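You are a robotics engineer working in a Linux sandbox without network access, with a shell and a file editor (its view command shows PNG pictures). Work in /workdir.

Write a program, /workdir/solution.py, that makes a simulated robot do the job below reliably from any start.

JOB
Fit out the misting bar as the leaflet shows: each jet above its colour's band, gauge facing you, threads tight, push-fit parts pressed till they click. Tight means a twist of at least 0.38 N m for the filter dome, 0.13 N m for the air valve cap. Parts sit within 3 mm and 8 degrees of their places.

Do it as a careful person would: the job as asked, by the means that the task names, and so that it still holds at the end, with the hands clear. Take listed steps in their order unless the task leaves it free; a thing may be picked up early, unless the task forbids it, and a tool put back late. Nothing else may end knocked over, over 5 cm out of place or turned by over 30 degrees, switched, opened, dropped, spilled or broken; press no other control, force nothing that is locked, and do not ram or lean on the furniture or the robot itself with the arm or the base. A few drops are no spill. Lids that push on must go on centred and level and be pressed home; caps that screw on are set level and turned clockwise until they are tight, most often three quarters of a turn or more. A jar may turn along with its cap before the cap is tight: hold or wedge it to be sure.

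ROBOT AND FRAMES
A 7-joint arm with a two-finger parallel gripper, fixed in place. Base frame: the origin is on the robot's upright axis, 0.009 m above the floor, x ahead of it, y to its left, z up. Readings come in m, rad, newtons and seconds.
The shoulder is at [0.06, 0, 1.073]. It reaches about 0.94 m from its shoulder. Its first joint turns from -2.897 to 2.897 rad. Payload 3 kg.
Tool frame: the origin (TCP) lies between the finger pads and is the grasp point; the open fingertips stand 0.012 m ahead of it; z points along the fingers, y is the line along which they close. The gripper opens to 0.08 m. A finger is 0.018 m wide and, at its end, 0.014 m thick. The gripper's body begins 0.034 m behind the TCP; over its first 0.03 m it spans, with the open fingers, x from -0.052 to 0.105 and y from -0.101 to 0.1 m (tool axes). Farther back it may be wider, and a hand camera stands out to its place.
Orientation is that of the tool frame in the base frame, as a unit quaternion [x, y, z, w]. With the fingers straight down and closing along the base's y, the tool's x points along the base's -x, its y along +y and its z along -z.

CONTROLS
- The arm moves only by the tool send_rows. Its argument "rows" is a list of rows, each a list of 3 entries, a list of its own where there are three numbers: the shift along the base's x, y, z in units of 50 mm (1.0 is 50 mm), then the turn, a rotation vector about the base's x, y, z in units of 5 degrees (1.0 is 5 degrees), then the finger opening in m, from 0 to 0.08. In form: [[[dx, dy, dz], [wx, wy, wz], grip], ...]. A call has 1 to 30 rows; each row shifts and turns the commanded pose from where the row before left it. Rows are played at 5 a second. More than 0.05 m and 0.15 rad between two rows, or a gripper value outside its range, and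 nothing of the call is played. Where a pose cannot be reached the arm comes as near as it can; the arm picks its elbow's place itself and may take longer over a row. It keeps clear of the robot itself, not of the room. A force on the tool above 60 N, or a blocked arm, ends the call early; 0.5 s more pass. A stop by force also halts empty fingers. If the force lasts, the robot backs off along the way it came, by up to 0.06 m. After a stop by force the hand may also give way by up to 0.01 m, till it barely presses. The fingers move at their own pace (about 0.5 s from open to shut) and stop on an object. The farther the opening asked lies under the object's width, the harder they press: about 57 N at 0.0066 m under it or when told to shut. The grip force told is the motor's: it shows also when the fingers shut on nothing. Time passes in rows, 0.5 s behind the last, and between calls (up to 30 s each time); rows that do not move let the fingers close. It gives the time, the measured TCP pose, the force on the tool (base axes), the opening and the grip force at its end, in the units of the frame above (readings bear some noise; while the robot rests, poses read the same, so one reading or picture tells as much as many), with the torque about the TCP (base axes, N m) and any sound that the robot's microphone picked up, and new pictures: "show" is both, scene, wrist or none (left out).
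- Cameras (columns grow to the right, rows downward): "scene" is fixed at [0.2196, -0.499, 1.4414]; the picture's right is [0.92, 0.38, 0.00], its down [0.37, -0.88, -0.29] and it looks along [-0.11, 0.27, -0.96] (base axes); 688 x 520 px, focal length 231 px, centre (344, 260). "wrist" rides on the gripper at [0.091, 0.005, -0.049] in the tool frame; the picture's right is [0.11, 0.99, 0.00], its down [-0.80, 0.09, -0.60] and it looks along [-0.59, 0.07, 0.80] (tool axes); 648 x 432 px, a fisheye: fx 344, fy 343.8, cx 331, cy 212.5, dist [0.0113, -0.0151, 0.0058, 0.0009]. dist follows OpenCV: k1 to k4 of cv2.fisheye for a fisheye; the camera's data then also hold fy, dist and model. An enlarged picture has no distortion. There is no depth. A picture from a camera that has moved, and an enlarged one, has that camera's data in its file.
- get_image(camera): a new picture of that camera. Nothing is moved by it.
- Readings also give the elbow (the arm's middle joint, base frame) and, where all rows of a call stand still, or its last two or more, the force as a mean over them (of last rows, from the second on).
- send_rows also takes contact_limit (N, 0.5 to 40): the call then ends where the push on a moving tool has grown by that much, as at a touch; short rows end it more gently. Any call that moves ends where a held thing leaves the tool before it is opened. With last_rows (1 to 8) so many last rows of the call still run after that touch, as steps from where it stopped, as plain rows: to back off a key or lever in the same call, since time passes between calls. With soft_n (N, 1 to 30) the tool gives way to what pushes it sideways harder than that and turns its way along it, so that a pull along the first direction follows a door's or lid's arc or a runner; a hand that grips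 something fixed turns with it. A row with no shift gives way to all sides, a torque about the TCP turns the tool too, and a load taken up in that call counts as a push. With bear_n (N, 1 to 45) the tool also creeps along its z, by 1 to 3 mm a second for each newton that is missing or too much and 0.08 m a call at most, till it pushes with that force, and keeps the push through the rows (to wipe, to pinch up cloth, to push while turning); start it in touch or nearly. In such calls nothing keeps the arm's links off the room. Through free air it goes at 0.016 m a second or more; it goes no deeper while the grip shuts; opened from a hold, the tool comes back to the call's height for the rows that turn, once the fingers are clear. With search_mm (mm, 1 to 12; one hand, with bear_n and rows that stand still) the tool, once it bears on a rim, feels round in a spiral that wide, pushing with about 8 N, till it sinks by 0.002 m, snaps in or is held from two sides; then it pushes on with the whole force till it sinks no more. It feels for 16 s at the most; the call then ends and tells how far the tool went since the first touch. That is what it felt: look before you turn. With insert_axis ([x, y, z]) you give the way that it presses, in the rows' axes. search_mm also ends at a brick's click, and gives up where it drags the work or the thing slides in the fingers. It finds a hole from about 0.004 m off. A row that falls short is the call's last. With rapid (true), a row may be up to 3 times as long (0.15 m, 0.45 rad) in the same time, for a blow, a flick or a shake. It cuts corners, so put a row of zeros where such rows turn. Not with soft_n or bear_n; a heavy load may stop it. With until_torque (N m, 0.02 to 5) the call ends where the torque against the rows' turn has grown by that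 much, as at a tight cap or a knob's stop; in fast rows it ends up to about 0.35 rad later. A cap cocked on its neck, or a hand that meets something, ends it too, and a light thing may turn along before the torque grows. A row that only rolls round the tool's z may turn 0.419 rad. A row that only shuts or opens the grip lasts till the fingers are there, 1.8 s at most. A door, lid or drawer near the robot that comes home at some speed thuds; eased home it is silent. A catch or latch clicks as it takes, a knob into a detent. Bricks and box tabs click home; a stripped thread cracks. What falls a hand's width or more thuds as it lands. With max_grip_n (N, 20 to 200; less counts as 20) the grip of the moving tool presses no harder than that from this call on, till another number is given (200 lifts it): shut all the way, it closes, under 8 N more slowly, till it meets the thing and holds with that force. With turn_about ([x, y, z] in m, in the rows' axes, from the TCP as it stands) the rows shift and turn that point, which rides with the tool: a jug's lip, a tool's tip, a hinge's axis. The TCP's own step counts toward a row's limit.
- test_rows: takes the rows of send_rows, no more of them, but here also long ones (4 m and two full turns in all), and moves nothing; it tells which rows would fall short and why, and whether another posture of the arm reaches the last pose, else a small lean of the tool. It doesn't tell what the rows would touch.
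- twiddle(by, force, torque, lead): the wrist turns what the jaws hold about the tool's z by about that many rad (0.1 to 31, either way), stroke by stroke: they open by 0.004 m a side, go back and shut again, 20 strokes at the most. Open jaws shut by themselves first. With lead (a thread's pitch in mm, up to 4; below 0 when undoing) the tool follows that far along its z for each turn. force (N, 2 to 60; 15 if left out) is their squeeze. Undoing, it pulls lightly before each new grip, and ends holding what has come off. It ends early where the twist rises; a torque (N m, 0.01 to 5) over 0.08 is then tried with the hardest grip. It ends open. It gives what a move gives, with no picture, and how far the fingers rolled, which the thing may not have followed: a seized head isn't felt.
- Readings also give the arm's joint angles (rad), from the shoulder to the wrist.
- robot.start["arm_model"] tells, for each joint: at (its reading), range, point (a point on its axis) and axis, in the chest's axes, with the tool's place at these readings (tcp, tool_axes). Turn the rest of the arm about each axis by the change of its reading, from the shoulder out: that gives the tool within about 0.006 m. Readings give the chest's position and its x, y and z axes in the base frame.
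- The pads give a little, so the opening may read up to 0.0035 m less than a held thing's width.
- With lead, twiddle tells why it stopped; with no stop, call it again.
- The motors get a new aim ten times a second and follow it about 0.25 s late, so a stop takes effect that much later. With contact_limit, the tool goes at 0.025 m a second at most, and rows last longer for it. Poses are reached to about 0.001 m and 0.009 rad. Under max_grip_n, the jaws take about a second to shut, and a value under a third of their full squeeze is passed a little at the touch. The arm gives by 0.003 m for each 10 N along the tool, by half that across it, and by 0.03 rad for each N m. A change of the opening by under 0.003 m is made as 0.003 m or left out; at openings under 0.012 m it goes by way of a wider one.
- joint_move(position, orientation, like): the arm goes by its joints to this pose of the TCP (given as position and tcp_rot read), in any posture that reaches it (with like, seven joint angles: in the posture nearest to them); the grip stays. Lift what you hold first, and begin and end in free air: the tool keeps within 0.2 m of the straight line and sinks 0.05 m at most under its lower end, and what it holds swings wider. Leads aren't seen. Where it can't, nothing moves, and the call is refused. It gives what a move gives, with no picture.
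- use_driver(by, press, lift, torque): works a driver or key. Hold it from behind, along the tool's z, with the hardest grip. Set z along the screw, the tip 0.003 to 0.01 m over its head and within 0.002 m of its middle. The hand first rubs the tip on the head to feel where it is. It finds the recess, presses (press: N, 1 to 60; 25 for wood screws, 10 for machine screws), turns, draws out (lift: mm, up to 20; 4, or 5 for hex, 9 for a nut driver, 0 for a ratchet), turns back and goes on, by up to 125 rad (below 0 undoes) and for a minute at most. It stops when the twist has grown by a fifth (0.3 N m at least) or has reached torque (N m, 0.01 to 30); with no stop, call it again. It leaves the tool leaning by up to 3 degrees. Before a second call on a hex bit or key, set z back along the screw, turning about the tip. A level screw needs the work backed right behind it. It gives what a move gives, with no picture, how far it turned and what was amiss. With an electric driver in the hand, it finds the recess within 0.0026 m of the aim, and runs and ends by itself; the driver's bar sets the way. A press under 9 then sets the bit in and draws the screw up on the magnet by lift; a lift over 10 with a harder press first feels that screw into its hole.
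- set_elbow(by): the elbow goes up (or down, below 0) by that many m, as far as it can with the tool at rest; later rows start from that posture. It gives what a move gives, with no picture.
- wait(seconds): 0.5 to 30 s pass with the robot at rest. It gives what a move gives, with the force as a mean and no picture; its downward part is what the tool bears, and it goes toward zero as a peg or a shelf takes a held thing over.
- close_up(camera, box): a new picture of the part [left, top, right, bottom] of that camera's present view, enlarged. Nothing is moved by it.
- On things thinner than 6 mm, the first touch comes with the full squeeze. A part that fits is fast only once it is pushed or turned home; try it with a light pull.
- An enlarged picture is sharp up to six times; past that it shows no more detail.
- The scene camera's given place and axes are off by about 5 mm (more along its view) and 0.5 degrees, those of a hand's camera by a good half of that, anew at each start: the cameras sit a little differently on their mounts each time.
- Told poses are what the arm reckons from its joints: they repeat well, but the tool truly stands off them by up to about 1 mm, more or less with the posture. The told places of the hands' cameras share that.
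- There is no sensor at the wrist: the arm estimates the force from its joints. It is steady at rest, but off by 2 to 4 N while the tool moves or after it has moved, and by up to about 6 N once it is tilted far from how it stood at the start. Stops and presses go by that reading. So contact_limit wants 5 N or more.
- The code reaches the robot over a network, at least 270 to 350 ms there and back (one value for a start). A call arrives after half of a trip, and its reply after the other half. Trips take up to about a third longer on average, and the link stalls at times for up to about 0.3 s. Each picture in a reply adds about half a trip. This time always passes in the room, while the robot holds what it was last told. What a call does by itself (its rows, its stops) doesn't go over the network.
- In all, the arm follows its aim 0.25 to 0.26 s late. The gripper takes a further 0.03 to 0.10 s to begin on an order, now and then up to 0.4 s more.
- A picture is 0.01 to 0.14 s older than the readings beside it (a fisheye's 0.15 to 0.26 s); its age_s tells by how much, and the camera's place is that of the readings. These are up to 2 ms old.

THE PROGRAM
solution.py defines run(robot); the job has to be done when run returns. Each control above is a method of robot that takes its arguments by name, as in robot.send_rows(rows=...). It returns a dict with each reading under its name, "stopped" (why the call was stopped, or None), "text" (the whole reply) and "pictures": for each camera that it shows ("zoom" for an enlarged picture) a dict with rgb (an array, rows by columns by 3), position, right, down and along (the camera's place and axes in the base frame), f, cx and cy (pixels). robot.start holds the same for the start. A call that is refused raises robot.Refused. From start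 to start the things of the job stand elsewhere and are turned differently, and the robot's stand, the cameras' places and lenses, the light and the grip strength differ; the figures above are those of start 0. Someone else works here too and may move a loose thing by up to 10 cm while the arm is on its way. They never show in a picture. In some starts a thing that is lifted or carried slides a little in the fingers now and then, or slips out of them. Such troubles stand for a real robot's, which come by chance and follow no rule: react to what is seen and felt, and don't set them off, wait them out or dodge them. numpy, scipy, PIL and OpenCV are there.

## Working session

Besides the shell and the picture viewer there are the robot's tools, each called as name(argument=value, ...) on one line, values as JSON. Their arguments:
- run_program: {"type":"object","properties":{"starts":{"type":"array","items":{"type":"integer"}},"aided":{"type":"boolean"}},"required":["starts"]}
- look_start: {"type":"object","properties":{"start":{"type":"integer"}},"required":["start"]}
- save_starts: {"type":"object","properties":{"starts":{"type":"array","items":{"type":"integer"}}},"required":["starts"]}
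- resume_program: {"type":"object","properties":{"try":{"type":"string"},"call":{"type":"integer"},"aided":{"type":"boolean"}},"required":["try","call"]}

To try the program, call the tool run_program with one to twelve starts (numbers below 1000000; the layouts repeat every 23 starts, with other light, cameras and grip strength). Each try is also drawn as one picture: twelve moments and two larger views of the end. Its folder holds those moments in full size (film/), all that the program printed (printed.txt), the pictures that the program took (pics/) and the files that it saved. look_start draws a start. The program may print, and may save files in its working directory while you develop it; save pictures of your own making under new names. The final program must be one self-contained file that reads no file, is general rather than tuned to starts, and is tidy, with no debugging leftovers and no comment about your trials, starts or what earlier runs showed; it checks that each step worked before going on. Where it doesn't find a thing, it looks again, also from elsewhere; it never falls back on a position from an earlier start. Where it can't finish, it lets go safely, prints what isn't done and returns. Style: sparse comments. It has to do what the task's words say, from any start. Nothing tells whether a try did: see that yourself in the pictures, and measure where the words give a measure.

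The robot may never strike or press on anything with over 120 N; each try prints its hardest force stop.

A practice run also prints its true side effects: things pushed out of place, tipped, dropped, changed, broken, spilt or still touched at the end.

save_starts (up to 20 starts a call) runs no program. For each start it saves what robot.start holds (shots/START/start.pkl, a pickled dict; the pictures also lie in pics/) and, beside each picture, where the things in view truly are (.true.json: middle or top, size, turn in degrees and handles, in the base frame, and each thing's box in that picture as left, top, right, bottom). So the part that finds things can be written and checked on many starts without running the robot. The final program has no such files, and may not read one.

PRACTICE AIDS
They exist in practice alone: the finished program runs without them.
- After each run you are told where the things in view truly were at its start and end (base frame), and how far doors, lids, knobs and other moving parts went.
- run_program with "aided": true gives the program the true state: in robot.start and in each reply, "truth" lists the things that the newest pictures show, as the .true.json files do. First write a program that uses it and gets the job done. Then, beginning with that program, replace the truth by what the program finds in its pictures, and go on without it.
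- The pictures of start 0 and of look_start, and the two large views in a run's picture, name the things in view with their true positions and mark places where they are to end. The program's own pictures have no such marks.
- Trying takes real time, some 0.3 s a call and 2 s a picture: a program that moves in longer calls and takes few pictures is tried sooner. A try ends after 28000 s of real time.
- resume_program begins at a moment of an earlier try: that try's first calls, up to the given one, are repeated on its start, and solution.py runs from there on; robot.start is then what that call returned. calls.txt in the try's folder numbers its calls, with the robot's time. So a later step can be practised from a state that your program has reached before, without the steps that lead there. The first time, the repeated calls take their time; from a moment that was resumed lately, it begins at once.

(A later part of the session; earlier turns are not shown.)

run_program(starts=[299,300,301,302,303,304,305,306,307,308,309,310])

```text
start 299: the program ran to its end; ended at 1125 s after 481 calls; force stops 0; side effects: none; picture: runs/069_start299/film.png
truly, at the start (base frame, m): seal ring middle [0.713, -0.156, 0.759], turned -145.0 degrees; valve float middle [0.642, -0.097, 0.75], turned -32.0 degrees; mesh cartridge middle [0.363, -0.66, 0.762], turned 76.0 degrees; filter dome middle [0.546, -0.337, 0.757], turned 113.0 degrees; air valve cap middle [0.309, -0.766, 0.744], turned -134.0 degrees; small pressure gauge middle [0.602, -0.261, 0.765], turned -2.0 degrees; mist riser middle [0.484, -0.48, 0.778], turned 50.0 degrees; mist riser middle [0.43, -0.512, 0.778], turned -162.0 degrees; mist riser middle [0.375, -0.545, 0.778],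 turned 144.0 degrees; mist riser middle [0.321, -0.577, 0.778], turned 145.0 degrees; blue jet middle [0.205, -0.612, 0.74], turned -54.0 degrees; orange jet middle [0.39, -0.334, 0.74], turned 43.0 degrees; green jet middle [0.554, -0.686, 0.74], turned -119.0 degrees; red jet middle [0.592, -0.593, 0.739], turned -101.0 degrees; mist spreader middle [0.496, -0.232, 0.74], turned 120.0 degrees; mist spreader middle [0.553, -0.137, 0.74], turned 151.0 degrees
truly, at the end (base frame, m): seal ring middle [0.735, -0.322, 0.794], turned -146.0 degrees; filter dome middle [0.736, -0.322, 0.83], turned -70.0 degrees; air valve cap middle [0.46, -0.635, 0.816], turned -9.0 degrees; small pressure gauge middle [0.687, -0.378, 0.814], turned -132.0 degrees; mist riser middle [0.641, -0.429, 0.82], turned 55.0 degrees; mist riser middle [0.596, -0.48, 0.82], turned -144.0 degrees; mist riser middle [0.551, -0.532, 0.82], turned 148.0 degrees; mist riser middle [0.505, -0.583, 0.82], turned 163.0 degrees; blue jet middle [0.641, -0.429, 0.869], turned 137.0 degrees; orange jet middle [0.596, -0.48, 0.869], turned 137.0 degrees; green jet middle [0.551, -0.532, 0.869], turned -160.0 degrees; red jet middle [0.505, -0.583, 0.869], turned 22.0 degrees; mist spreader middle [0.596, -0.48, 0.886], turned 109.0 degrees; mist spreader middle [0.551, -0.532, 0.886], turned 111.0 degrees; mist spreader middle [0.641, -0.429, 0.886], turned -152.0 degrees; mist spreader middle [0.505, -0.583, 0.886], turned -13.0 degrees
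The misting bar is fitted out.

start 300: the program ran to its end; ended at 1295 s after 597 calls; force stops 0; side effects: none; picture: runs/069_start300/film.png
truly, at the start (base frame, m): seal ring middle [0.265, 0.566, 0.762], turned -55.0 degrees; valve float middle [0.676, -0.024, 0.754], turned -133.0 degrees; mesh cartridge middle [0.337, 0.347, 0.765], turned 17.0 degrees; filter dome middle [0.316, 0.749, 0.761], turned 34.0 degrees; air valve cap middle [0.186, 0.586, 0.748], turned -34.0 degrees; small pressure gauge middle [0.677, 0.148, 0.747], turned 104.0 degrees; mist riser middle [0.505, 0.283, 0.779], turned -109.0 degrees; mist riser middle [0.537, 0.235, 0.779], turned -86.0 degrees; mist riser middle [0.568, 0.187, 0.779], turned 159.0 degrees; mist riser middle [0.6, 0.139, 0.779], turned 16.0 degrees; blue jet middle [0.482, 0.407, 0.745], turned -155.0 degrees; orange jet middle [0.762, 0.23, 0.745], turned 88.0 degrees; green jet middle [0.501, 0.098, 0.745], turned 180.0 degrees; red jet middle [0.546, -0.02, 0.745], turned 63.0 degrees; mist spreader middle [0.414, 0.491, 0.745], turned -144.0 degrees; mist spreader middle [0.666, 0.398, 0.745], turned -84.0 degrees
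truly, at the end (base frame, m): seal ring middle [0.482, 0.556, 0.794], turned -76.0 degrees; filter dome middle [0.482, 0.556, 0.827], turned 128.0 degrees; air valve cap middle [0.69, 0.239, 0.814], turned 164.0 degrees; small pressure gauge middle [0.519, 0.5, 0.812], turned -57.0 degrees; mist riser middle [0.553, 0.448, 0.818], turned -108.0 degrees; mist riser middle [0.587, 0.396, 0.818], turned -82.0 degrees; mist riser middle [0.621, 0.344, 0.818], turned 178.0 degrees; mist riser middle [0.656, 0.292, 0.818], turned 19.0 degrees; blue jet middle [0.553, 0.448, 0.862], turned -165.0 degrees; orange jet middle [0.587, 0.396, 0.862], turned -136.0 degrees; green jet middle [0.621, 0.344, 0.862], turned -112.0 degrees; red jet middle [0.656, 0.292, 0.862], turned -145.0 degrees; mist spreader middle [0.553, 0.448, 0.878], turned -156.0 degrees; mist spreader middle [0.656, 0.292, 0.878], turned 99.0 degrees; mist spreader middle [0.587, 0.396, 0.878], turned 12.0 degrees; mist spreader middle [0.621, 0.344, 0.878], turned -65.0 degrees
The misting bar is fitted out.

start 301: the program ran to its end; ended at 1421 s after 652 calls; force stops 0; side effects: none; picture: runs/069_start301/film.png
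truly, at the start (base frame, m): seal ring middle [0.176, 0.351, 0.77], turned 7.0 degrees; valve float middle [0.409, 0.31, 0.761], turned -28.0 degrees; mesh cartridge middle [-0.037, 0.38, 0.773], turned 113.0 degrees; filter dome middle [0.096, 0.553, 0.769], turned 103.0 degrees; air valve cap middle [0.365, 0.339, 0.756], turned -6.0 degrees; small pressure gauge middle [0.148, 0.434, 0.754], turned -131.0 degrees; mist riser middle [0.516, 0.442, 0.788], turned -5.0 degrees; mist riser middle [0.575, 0.454, 0.788], turned 46.0 degrees; mist riser middle [0.633, 0.467, 0.788], turned 125.0 degrees; mist riser middle [0.692, 0.479, 0.788], turned -86.0 degrees; blue jet middle [0.788, 0.382, 0.752], turned -32.0 degrees; orange jet middle [0.571, 0.504, 0.752], turned -143.0 degrees; green jet middle [0.496, 0.316, 0.752], turned 124.0 degrees; red jet middle [0.45, 0.524, 0.752], turned 33.0 degrees; mist spreader middle [0.31, 0.506, 0.753], turned -92.0 degrees; mist spreader middle [0.308, 0.392, 0.753], turned 62.0 degrees
truly, at the end (base frame, m): seal ring middle [0.209, 0.567, 0.803], turned -12.0 degrees; filter dome middle [0.209, 0.567, 0.838], turned 40.0 degrees; air valve cap middle [0.602, 0.595, 0.824], turned 116.0 degrees; small pressure gauge middle [0.278, 0.572, 0.822], turned 4.0 degrees; mist riser middle [0.343, 0.577, 0.828], turned 14.0 degrees; mist riser middle [0.408, 0.582, 0.828], turned 66.0 degrees; mist riser middle [0.473, 0.586, 0.828], turned 144.0 degrees; mist riser middle [0.537, 0.591, 0.828], turned -67.0 degrees; blue jet middle [0.343, 0.577, 0.874], turned -104.0 degrees; orange jet middle [0.408, 0.582, 0.874], turned -157.0 degrees; green jet middle [0.473, 0.586, 0.874], turned -101.0 degrees; red jet middle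 [0.537, 0.591, 0.874], turned -157.0 degrees; mist spreader middle [0.473, 0.586, 0.891], turned -133.0 degrees; mist spreader middle [0.408, 0.582, 0.891], turned 82.0 degrees; mist spreader middle [0.343, 0.577, 0.891], turned -174.0 degrees; mist spreader middle [0.537, 0.591, 0.891], turned -164.0 degrees
the ring has slipped out of the fingers
the cap has slipped out of the fingers
The misting bar is fitted out.

start 302: the program ran to its end; ended at 1366 s after 644 calls; force stops 0; side effects: none; picture: runs/069_start302/film.png
truly, at the start (base frame, m): seal ring middle [0.166, 0.582, 0.774], turned -35.0 degrees; valve float middle [0.824, 0.191, 0.765], turned 90.0 degrees; mesh cartridge middle [0.426, 0.494, 0.777], turned 105.0 degrees; filter dome middle [0.064, 0.715, 0.772], turned -63.0 degrees; air valve cap middle [0.311, 0.552, 0.76], turned -58.0 degrees; small pressure gauge middle [0.309, 0.452, 0.758], turned -59.0 degrees; mist riser middle [0.49, 0.378, 0.791], turned -175.0 degrees; mist riser middle [0.544, 0.352, 0.791], turned -165.0 degrees; mist riser middle [0.597, 0.327, 0.791], turned -59.0 degrees; mist riser middle [0.651, 0.301, 0.791], turned -27.0 degrees; blue jet middle [0.771, 0.436, 0.756], turned 178.0 degrees; orange jet middle [0.635, 0.166, 0.756], turned -147.0 degrees; green jet middle [0.425, 0.272, 0.756], turned -25.0 degrees; red jet middle [0.775, 0.338, 0.756], turned 69.0 degrees; mist spreader middle [0.33, 0.363, 0.756], turned -57.0 degrees; mist spreader middle [0.457, 0.427, 0.756], turned -145.0 degrees
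truly, at the end (base frame, m): seal ring middle [0.338, 0.67, 0.807], turned -137.0 degrees; filter dome middle [0.338, 0.67, 0.841], turned -12.0 degrees; air valve cap middle [0.661, 0.448, 0.827], turned 82.0 degrees; small pressure gauge middle [0.395, 0.631, 0.826], turned -34.0 degrees; mist riser middle [0.449, 0.594, 0.831], turned -164.0 degrees; mist riser middle [0.502, 0.558, 0.831], turned -154.0 degrees; mist riser middle [0.555, 0.521, 0.831], turned -33.0 degrees; mist riser middle [0.608, 0.485, 0.831], turned -17.0 degrees; blue jet middle [0.449, 0.594, 0.877], turned -119.0 degrees; orange jet middle [0.502, 0.558, 0.877], turned -125.0 degrees; green jet middle [0.555, 0.521, 0.877], turned -139.0 degrees; red jet middle [0.608, 0.485, 0.877], turned -106.0 degrees; mist spreader middle [0.608, 0.485, 0.894], turned -77.0 degrees; mist spreader middle [0.555, 0.521, 0.894], turned 166.0 degrees; mist spreader middle [0.502, 0.558, 0.894], turned 74.0 degrees; mist spreader middle [0.449, 0.594, 0.894], turned -10.0 degrees
the ring has slipped out of the fingers
The misting bar is fitted out.

start 303: the program ran to its end; ended at 1410 s after 626 calls; force stops 0; side effects: none; picture: runs/069_start303/film.png
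truly, at the start (base frame, m): seal ring middle [0.352, 0.424, 0.767], turned 98.0 degrees; valve float middle [0.916, 0.115, 0.758], turned 69.0 degrees; mesh cartridge middle [0.523, 0.174, 0.77], turned -152.0 degrees; filter dome middle [0.5, 0.26, 0.765], turned -122.0 degrees; air valve cap middle [0.721, -0.138, 0.753], turned -141.0 degrees; small pressure gauge middle [0.377, 0.638, 0.752], turned 70.0 degrees; mist riser middle [0.562, 0.12, 0.783], turned -58.0 degrees; mist riser middle [0.595, 0.075, 0.783], turned -51.0 degrees; mist riser middle [0.628, 0.029, 0.783], turned 117.0 degrees; mist riser middle [0.661, -0.016, 0.783], turned 173.0 degrees; blue jet middle [0.373, 0.273, 0.749], turned 155.0 degrees; orange jet middle [0.837, 0.043, 0.749], turned -124.0 degrees; green jet middle [0.926, -0.022, 0.749], turned 94.0 degrees; red jet middle [0.722, 0.328, 0.749], turned -97.0 degrees; mist spreader middle [0.742, 0.032, 0.75], turned 137.0 degrees; mist spreader middle [0.653, 0.118, 0.75], turned -59.0 degrees
truly, at the end (base frame, m): seal ring middle [0.572, 0.448, 0.798], turned 123.0 degrees; filter dome middle [0.572, 0.448, 0.83], turned 148.0 degrees; air valve cap middle [0.765, 0.132, 0.817], turned 158.0 degrees; small pressure gauge middle [0.606, 0.392, 0.816], turned -59.0 degrees; mist riser middle [0.638, 0.34, 0.821], turned -41.0 degrees; mist riser middle [0.67, 0.288, 0.821], turned -35.0 degrees; mist riser middle [0.701, 0.236, 0.821], turned 133.0 degrees; mist riser middle [0.733, 0.184, 0.821], turned -171.0 degrees; blue jet middle [0.638, 0.34, 0.864], turned 178.0 degrees; orange jet middle [0.67, 0.288, 0.864], turned -149.0 degrees; green jet middle [0.701, 0.236, 0.864], turned -179.0 degrees; red jet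 middle [0.733, 0.184, 0.864], turned -159.0 degrees; mist spreader middle [0.701, 0.236, 0.88], turned 124.0 degrees; mist spreader middle [0.638, 0.34, 0.88], turned -41.0 degrees; mist spreader middle [0.67, 0.288, 0.88], turned -131.0 degrees; mist spreader middle [0.733, 0.184, 0.88], turned -93.0 degrees
the red jet sits askew in the fingers
The misting bar is fitted out.

start 304: the program ran to its end; ended at 1144 s after 493 calls; force stops 0; side effects: none; picture: runs/069_start304/film.png
truly, at the start (base frame, m): seal ring middle [0.236, 0.414, 0.762], turned 1.0 degrees; valve float middle [0.705, -0.029, 0.753], turned -30.0 degrees; mesh cartridge middle [0.412, 0.301, 0.766], turned 119.0 degrees; filter dome middle [0.257, 0.231, 0.76], turned -86.0 degrees; air valve cap middle [0.797, -0.128, 0.747], turned 127.0 degrees; small pressure gauge middle [0.335, 0.332, 0.769], turned -96.0 degrees; mist riser middle [0.514, 0.133, 0.781], turned 48.0 degrees; mist riser middle [0.547, 0.077, 0.781], turned 23.0 degrees; mist riser middle [0.58, 0.021, 0.781], turned 65.0 degrees; mist riser middle [0.613, -0.035, 0.781], turned 82.0 degrees; blue jet middle [0.763, -0.058, 0.742], turned -169.0 degrees; orange jet middle [0.567, -0.144, 0.742], turned -73.0 degrees; green jet middle [0.504, 0.28, 0.751], turned 65.0 degrees; red jet middle [0.441, -0.011, 0.742], turned -19.0 degrees; mist spreader middle [0.459, 0.217, 0.743], turned 28.0 degrees; mist spreader middle [0.397, 0.028, 0.743], turned 101.0 degrees
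truly, at the end (base frame, m): seal ring middle [0.439, 0.434, 0.798], turned -12.0 degrees; filter dome middle [0.439, 0.434, 0.835], turned -43.0 degrees; air valve cap middle [0.683, 0.083, 0.82], turned 58.0 degrees; small pressure gauge middle [0.482, 0.371, 0.819], turned -55.0 degrees; mist riser middle [0.522, 0.314, 0.825], turned 68.0 degrees; mist riser middle [0.562, 0.256, 0.825], turned 44.0 degrees; mist riser middle [0.602, 0.198, 0.825], turned 85.0 degrees; mist riser middle [0.643, 0.141, 0.825], turned 101.0 degrees; blue jet middle [0.522, 0.314, 0.875], turned 151.0 degrees; orange jet middle [0.562, 0.256, 0.875], turned -163.0 degrees; green jet middle [0.602, 0.198, 0.875], turned -123.0 degrees; red jet middle [0.643, 0.141, 0.875], turned -131.0 degrees; mist spreader middle [0.522, 0.314, 0.893], turned 33.0 degrees; mist spreader middle [0.602, 0.198, 0.893], turned 121.0 degrees; mist spreader middle [0.643, 0.141, 0.893], turned 129.0 degrees; mist spreader middle [0.562, 0.256, 0.893], turned 75.0 degrees
The misting bar is fitted out.

start 305: the program ran to its end; ended at 1119 s after 473 calls; force stops 0; side effects: none; picture: runs/069_start305/film.png
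truly, at the start (base frame, m): seal ring middle [0.167, 0.579, 0.759], turned 95.0 degrees; valve float middle [0.083, 0.56, 0.751], turned -94.0 degrees; mesh cartridge middle [0.205, 0.659, 0.762], turned 42.0 degrees; filter dome middle [0.161, 0.709, 0.757], turned 23.0 degrees; air valve cap middle [0.705, 0.212, 0.746], turned 139.0 degrees; small pressure gauge middle [0.298, 0.461, 0.744], turned 175.0 degrees; mist riser middle [0.396, 0.363, 0.775], turned -131.0 degrees; mist riser middle [0.412, 0.31, 0.775], turned 2.0 degrees; mist riser middle [0.429, 0.256, 0.775], turned 145.0 degrees; mist riser middle [0.446, 0.203, 0.775], turned 136.0 degrees; blue jet middle [0.392, 0.53, 0.749], turned 68.0 degrees; orange jet middle [0.184, 0.436, 0.742], turned 93.0 degrees; green jet middle [0.647, 0.3, 0.742], turned -135.0 degrees; red jet middle [0.682, 0.327, 0.742], turned 127.0 degrees; mist spreader middle [0.446, 0.365, 0.743], turned 28.0 degrees; mist spreader middle [0.587, 0.166, 0.743], turned -162.0 degrees
truly, at the end (base frame, m): seal ring middle [0.33, 0.661, 0.79], turned 96.0 degrees; filter dome middle [0.33, 0.661, 0.822], turned 14.0 degrees; air valve cap middle [0.548, 0.364, 0.809], turned -176.0 degrees; small pressure gauge middle [0.369, 0.608, 0.808], turned -53.0 degrees; mist riser middle [0.405, 0.559, 0.813], turned -125.0 degrees; mist riser middle [0.44, 0.511, 0.813], turned 24.0 degrees; mist riser middle [0.476, 0.462, 0.813], turned 152.0 degrees; mist riser middle [0.512, 0.413, 0.813], turned 157.0 degrees; blue jet middle [0.405, 0.559, 0.856], turned -139.0 degrees; orange jet middle [0.44, 0.511, 0.856], turned -147.0 degrees; green jet middle [0.476, 0.462, 0.856], turned -113.0 degrees; red jet middle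 [0.512, 0.413, 0.856], turned -159.0 degrees; mist spreader middle [0.405, 0.559, 0.871], turned 65.0 degrees; mist spreader middle [0.476, 0.462, 0.871], turned -141.0 degrees; mist spreader middle [0.512, 0.413, 0.871], turned -132.0 degrees; mist spreader middle [0.44, 0.511, 0.871], turned -179.0 degrees
The misting bar is fitted out.

start 306: the program ran to its end; ended at 1148 s after 484 calls; force stops 0; side effects: none; picture: runs/069_start306/film.png
truly, at the start (base frame, m): seal ring middle [-0.002, 0.679, 0.76], turned -57.0 degrees; valve float middle [0.233, 0.578, 0.751], turned -162.0 degrees; mesh cartridge middle [0.057, 0.758, 0.763], turned 35.0 degrees; filter dome middle [0.206, 0.486, 0.758], turned 119.0 degrees; air valve cap middle [0.514, 0.323, 0.745], turned 36.0 degrees; small pressure gauge middle [0.24, 0.661, 0.748], turned -33.0 degrees; mist riser middle [0.365, 0.556, 0.777], turned 63.0 degrees; mist riser middle [0.414, 0.523, 0.777], turned -44.0 degrees; mist riser middle [0.464, 0.489, 0.777], turned -176.0 degrees; mist riser middle [0.514, 0.456, 0.777], turned 96.0 degrees; blue jet middle [0.4, 0.368, 0.741], turned 83.0 degrees; orange jet middle [0.439, 0.383, 0.741], turned 123.0 degrees; green jet middle [0.542, 0.51, 0.749], turned -102.0 degrees; red jet middle [0.444, 0.569, 0.749], turned 115.0 degrees; mist spreader middle [0.607, 0.425, 0.742], turned 85.0 degrees; mist spreader middle [0.292, 0.405, 0.742], turned -153.0 degrees
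truly, at the end (base frame, m): seal ring middle [0.183, 0.762, 0.793], turned -68.0 degrees; filter dome middle [0.182, 0.762, 0.827], turned 108.0 degrees; air valve cap middle [0.521, 0.56, 0.813], turned -80.0 degrees; small pressure gauge middle [0.242, 0.726, 0.812], turned -31.0 degrees; mist riser middle [0.298, 0.693, 0.817], turned 77.0 degrees; mist riser middle [0.354, 0.66, 0.817], turned -30.0 degrees; mist riser middle [0.409, 0.626, 0.817], turned -161.0 degrees; mist riser middle [0.465, 0.593, 0.817], turned 111.0 degrees; blue jet middle [0.298, 0.693, 0.863], turned -109.0 degrees; orange jet middle [0.354, 0.66, 0.863], turned -87.0 degrees; green jet middle [0.409, 0.626, 0.863], turned -88.0 degrees; red jet middle [0.465, 0.593, 0.863], turned -132.0 degrees; mist spreader middle [0.409, 0.626, 0.88], turned 99.0 degrees; mist spreader middle [0.354, 0.66, 0.88], turned -139.0 degrees; mist spreader middle [0.465, 0.593, 0.88], turned 70.0 degrees; mist spreader middle [0.298, 0.693, 0.88], turned -87.0 degrees
The misting bar is fitted out.

start 307: the program ran to its end; ended at 1151 s after 486 calls; force stops 0; side effects: none; picture: runs/069_start307/film.png
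truly, at the start (base frame, m): seal ring middle [0.16, 0.625, 0.775], turned -15.0 degrees; valve float middle [0.689, 0.355, 0.765], turned 167.0 degrees; mesh cartridge middle [0.042, 0.765, 0.778], turned -174.0 degrees; filter dome middle [0.303, 0.504, 0.773], turned 91.0 degrees; air valve cap middle [0.667, 0.159, 0.759], turned -104.0 degrees; small pressure gauge middle [0.171, 0.466, 0.758], turned 57.0 degrees; mist riser middle [0.427, 0.41, 0.793], turned -148.0 degrees; mist riser middle [0.485, 0.384, 0.793], turned -70.0 degrees; mist riser middle [0.544, 0.358, 0.793], turned -75.0 degrees; mist riser middle [0.603, 0.332, 0.793], turned -165.0 degrees; blue jet middle [0.712, 0.319, 0.755], turned 40.0 degrees; orange jet middle [0.454, 0.267, 0.755], turned 149.0 degrees; green jet middle [0.518, 0.456, 0.755], turned 9.0 degrees; red jet middle [0.734, 0.563, 0.755], turned 122.0 degrees; mist spreader middle [0.34, 0.593, 0.756], turned -5.0 degrees; mist spreader middle [0.152, 0.776, 0.756], turned 60.0 degrees
truly, at the end (base frame, m): seal ring middle [0.304, 0.713, 0.81], turned -11.0 degrees; filter dome middle [0.305, 0.713, 0.847], turned -21.0 degrees; air valve cap middle [0.639, 0.454, 0.832], turned 141.0 degrees; small pressure gauge middle [0.364, 0.667, 0.83], turned -38.0 degrees; mist riser middle [0.419, 0.625, 0.836], turned -141.0 degrees; mist riser middle [0.474, 0.582, 0.836], turned -48.0 degrees; mist riser middle [0.529, 0.54, 0.836], turned -68.0 degrees; mist riser middle [0.584, 0.497, 0.836], turned -158.0 degrees; blue jet middle [0.419, 0.625, 0.886], turned -79.0 degrees; green jet middle [0.529, 0.54, 0.886], turned -133.0 degrees; red jet middle [0.584, 0.497, 0.886], turned -87.0 degrees; mist spreader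 middle [0.584, 0.497, 0.904], turned -15.0 degrees; mist spreader middle [0.529, 0.54, 0.904], turned 24.0 degrees; mist spreader middle [0.419, 0.625, 0.904], turned 85.0 degrees; mist spreader middle [0.474, 0.582, 0.904], turned -126.0 degrees; misting parts block middle [0.501, 0.34, 0.754], turned -24.0 degrees
The misting bar is fitted out.

start 308: the program ran to its end; ended at 1214 s after 521 calls; force stops 0; side effects: none; picture: runs/069_start308/film.png
truly, at the start (base frame, m): seal ring middle [0.197, 0.564, 0.765], turned 119.0 degrees; valve float middle [0.751, 0.277, 0.756], turned 105.0 degrees; mesh cartridge middle [0.302, 0.615, 0.768], turned 166.0 degrees; filter dome middle [0.253, 0.795, 0.763], turned 77.0 degrees; air valve cap middle [0.443, 0.434, 0.75], turned -41.0 degrees; small pressure gauge middle [0.147, 0.764, 0.749], turned 1.0 degrees; mist riser middle [0.49, 0.391, 0.783], turned 136.0 degrees; mist riser middle [0.529, 0.344, 0.783], turned 84.0 degrees; mist riser middle [0.568, 0.297, 0.783], turned -20.0 degrees; mist riser middle [0.607, 0.25, 0.783], turned 122.0 degrees; blue jet middle [0.664, 0.247, 0.746], turned 13.0 degrees; orange jet middle [0.327, 0.439, 0.746], turned 51.0 degrees; green jet middle [0.71, 0.137, 0.746], turned -63.0 degrees; red jet middle [0.378, 0.269, 0.746], turned -167.0 degrees; mist spreader middle [0.397, 0.458, 0.747], turned 168.0 degrees; mist spreader middle [0.33, 0.536, 0.747], turned -178.0 degrees
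truly, at the end (base frame, m): seal ring middle [0.374, 0.681, 0.799], turned 127.0 degrees; filter dome middle [0.374, 0.681, 0.834], turned -172.0 degrees; air valve cap middle [0.648, 0.387, 0.819], turned -103.0 degrees; small pressure gauge middle [0.423, 0.629, 0.818], turned -47.0 degrees; mist riser middle [0.468, 0.581, 0.824], turned 148.0 degrees; mist riser middle [0.513, 0.532, 0.824], turned 96.0 degrees; mist riser middle [0.558, 0.484, 0.824], turned -7.0 degrees; mist riser middle [0.603, 0.435, 0.824], turned 136.0 degrees; blue jet middle [0.468, 0.581, 0.87], turned -88.0 degrees; orange jet middle [0.513, 0.532, 0.87], turned -171.0 degrees; green jet middle [0.558, 0.484, 0.87], turned -122.0 degrees; red jet middle [0.603, 0.435, 0.87], turned -152.0 degrees; mist spreader middle [0.513, 0.532, 0.888], turned 165.0 degrees; mist spreader middle [0.468, 0.581, 0.888], turned 180.0 degrees; mist spreader middle [0.558, 0.484, 0.888], turned 166.0 degrees; mist spreader middle [0.603, 0.435, 0.888], turned 177.0 degrees
the cap is not where it was expected
The misting bar is fitted out.

start 309: the program ran to its end; ended at 1233 s after 578 calls; force stops 0; side effects: none; picture: runs/069_start309/film.png
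truly, at the start (base frame, m): seal ring middle [0.339, 0.692, 0.757], turned -79.0 degrees; valve float middle [0.556, 0.017, 0.748], turned -149.0 degrees; mesh cartridge middle [0.401, 0.367, 0.759], turned -10.0 degrees; filter dome middle [0.423, 0.761, 0.755], turned -36.0 degrees; air valve cap middle [0.712, 0.201, 0.743], turned 169.0 degrees; small pressure gauge middle [0.409, 0.549, 0.742], turned -38.0 degrees; mist riser middle [0.479, 0.32, 0.773], turned -65.0 degrees; mist riser middle [0.503, 0.27, 0.773], turned -65.0 degrees; mist riser middle [0.526, 0.219, 0.773], turned -65.0 degrees; mist riser middle [0.549, 0.169, 0.773], turned -65.0 degrees; blue jet middle [0.383, 0.168, 0.739], turned 102.0 degrees; orange jet middle [0.337, 0.522, 0.739], turned 51.0 degrees; green jet middle [0.594, 0.301, 0.747], turned 107.0 degrees; red jet middle [0.548, 0.403, 0.739], turned -147.0 degrees; mist spreader middle [0.354, 0.305, 0.74], turned 58.0 degrees; mist spreader middle [0.518, 0.512, 0.74], turned -52.0 degrees
truly, at the end (base frame, m): seal ring middle [0.558, 0.616, 0.787], turned -111.0 degrees; filter dome middle [0.558, 0.616, 0.819], turned -106.0 degrees; air valve cap middle [0.636, 0.26, 0.806], turned -159.0 degrees; small pressure gauge middle [0.572, 0.553, 0.805], turned -77.0 degrees; mist riser middle [0.584, 0.494, 0.81], turned -69.0 degrees; mist riser middle [0.597, 0.436, 0.81], turned -53.0 degrees; mist riser middle [0.61, 0.377, 0.81], turned -53.0 degrees; mist riser middle [0.623, 0.318, 0.81], turned -53.0 degrees; blue jet middle [0.584, 0.494, 0.852], turned -138.0 degrees; orange jet middle [0.597, 0.436, 0.852], turned -171.0 degrees; green jet middle [0.61, 0.377, 0.852], turned 105.0 degrees; red jet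 middle [0.623, 0.318, 0.852], turned 142.0 degrees; mist spreader middle [0.61, 0.377, 0.868], turned 55.0 degrees; mist spreader middle [0.623, 0.318, 0.868], turned -39.0 degrees; mist spreader middle [0.597, 0.436, 0.868], turned 135.0 degrees; mist spreader middle [0.584, 0.494, 0.868], turned -81.0 degrees
The misting bar is fitted out.

start 310: the program ran to its end; ended at 1093 s after 492 calls; force stops 0; side effects: none; picture: runs/069_start310/film.png
truly, at the start (base frame, m): seal ring middle [0.356, 0.582, 0.766], turned 120.0 degrees; valve float middle [0.606, 0.304, 0.758], turned -140.0 degrees; mesh cartridge middle [0.521, 0.612, 0.769], turned 158.0 degrees; filter dome middle [0.483, 0.443, 0.764], turned 10.0 degrees; air valve cap middle [0.542, 0.327, 0.752], turned 166.0 degrees; small pressure gauge middle [0.436, 0.323, 0.751], turned 19.0 degrees; mist riser middle [0.621, 0.249, 0.783], turned -118.0 degrees; mist riser middle [0.646, 0.197, 0.783], turned -42.0 degrees; mist riser middle [0.671, 0.145, 0.783], turned -93.0 degrees; mist riser middle [0.696, 0.093, 0.783], turned 118.0 degrees; blue jet middle [0.841, 0.016, 0.748], turned -121.0 degrees; green jet middle [0.498, 0.217, 0.748], turned 42.0 degrees; red jet middle [0.532, 0.171, 0.748], turned -81.0 degrees; mist spreader middle [0.508, 0.298, 0.749], turned -13.0 degrees; mist spreader middle [0.692, 0.302, 0.757], turned 38.0 degrees; mist spreader middle [0.582, 0.369, 0.749], turned -173.0 degrees
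truly, at the end (base frame, m): seal ring middle [0.571, 0.529, 0.798], turned 107.0 degrees; filter dome middle [0.571, 0.528, 0.831], turned -57.0 degrees; air valve cap middle [0.795, 0.222, 0.818], turned -75.0 degrees; small pressure gauge middle [0.611, 0.474, 0.816], turned -53.0 degrees; mist riser middle [0.648, 0.424, 0.822], turned -96.0 degrees; mist riser middle [0.685, 0.373, 0.822], turned -36.0 degrees; mist riser middle [0.721, 0.323, 0.822], turned -72.0 degrees; mist riser middle [0.758, 0.273, 0.822], turned 140.0 degrees; blue jet middle [0.648, 0.424, 0.866], turned -56.0 degrees; orange jet middle [0.685, 0.373, 0.866], turned -85.0 degrees; green jet middle [0.721, 0.323, 0.866], turned -125.0 degrees; red jet middle [0.758, 0.273, 0.866], turned -159.0 degrees; mist spreader middle [0.685, 0.373, 0.882], turned -23.0 degrees; mist spreader middle [0.648, 0.424, 0.882], turned 74.0 degrees; mist spreader middle [0.721, 0.323, 0.882], turned -167.0 degrees; mist spreader middle [0.758, 0.273, 0.882], turned -159.0 degrees
The misting bar is fitted out.
```

```bash
cd /workdir; cp -r src /tmp/src_069
```

```text
(no output)
```

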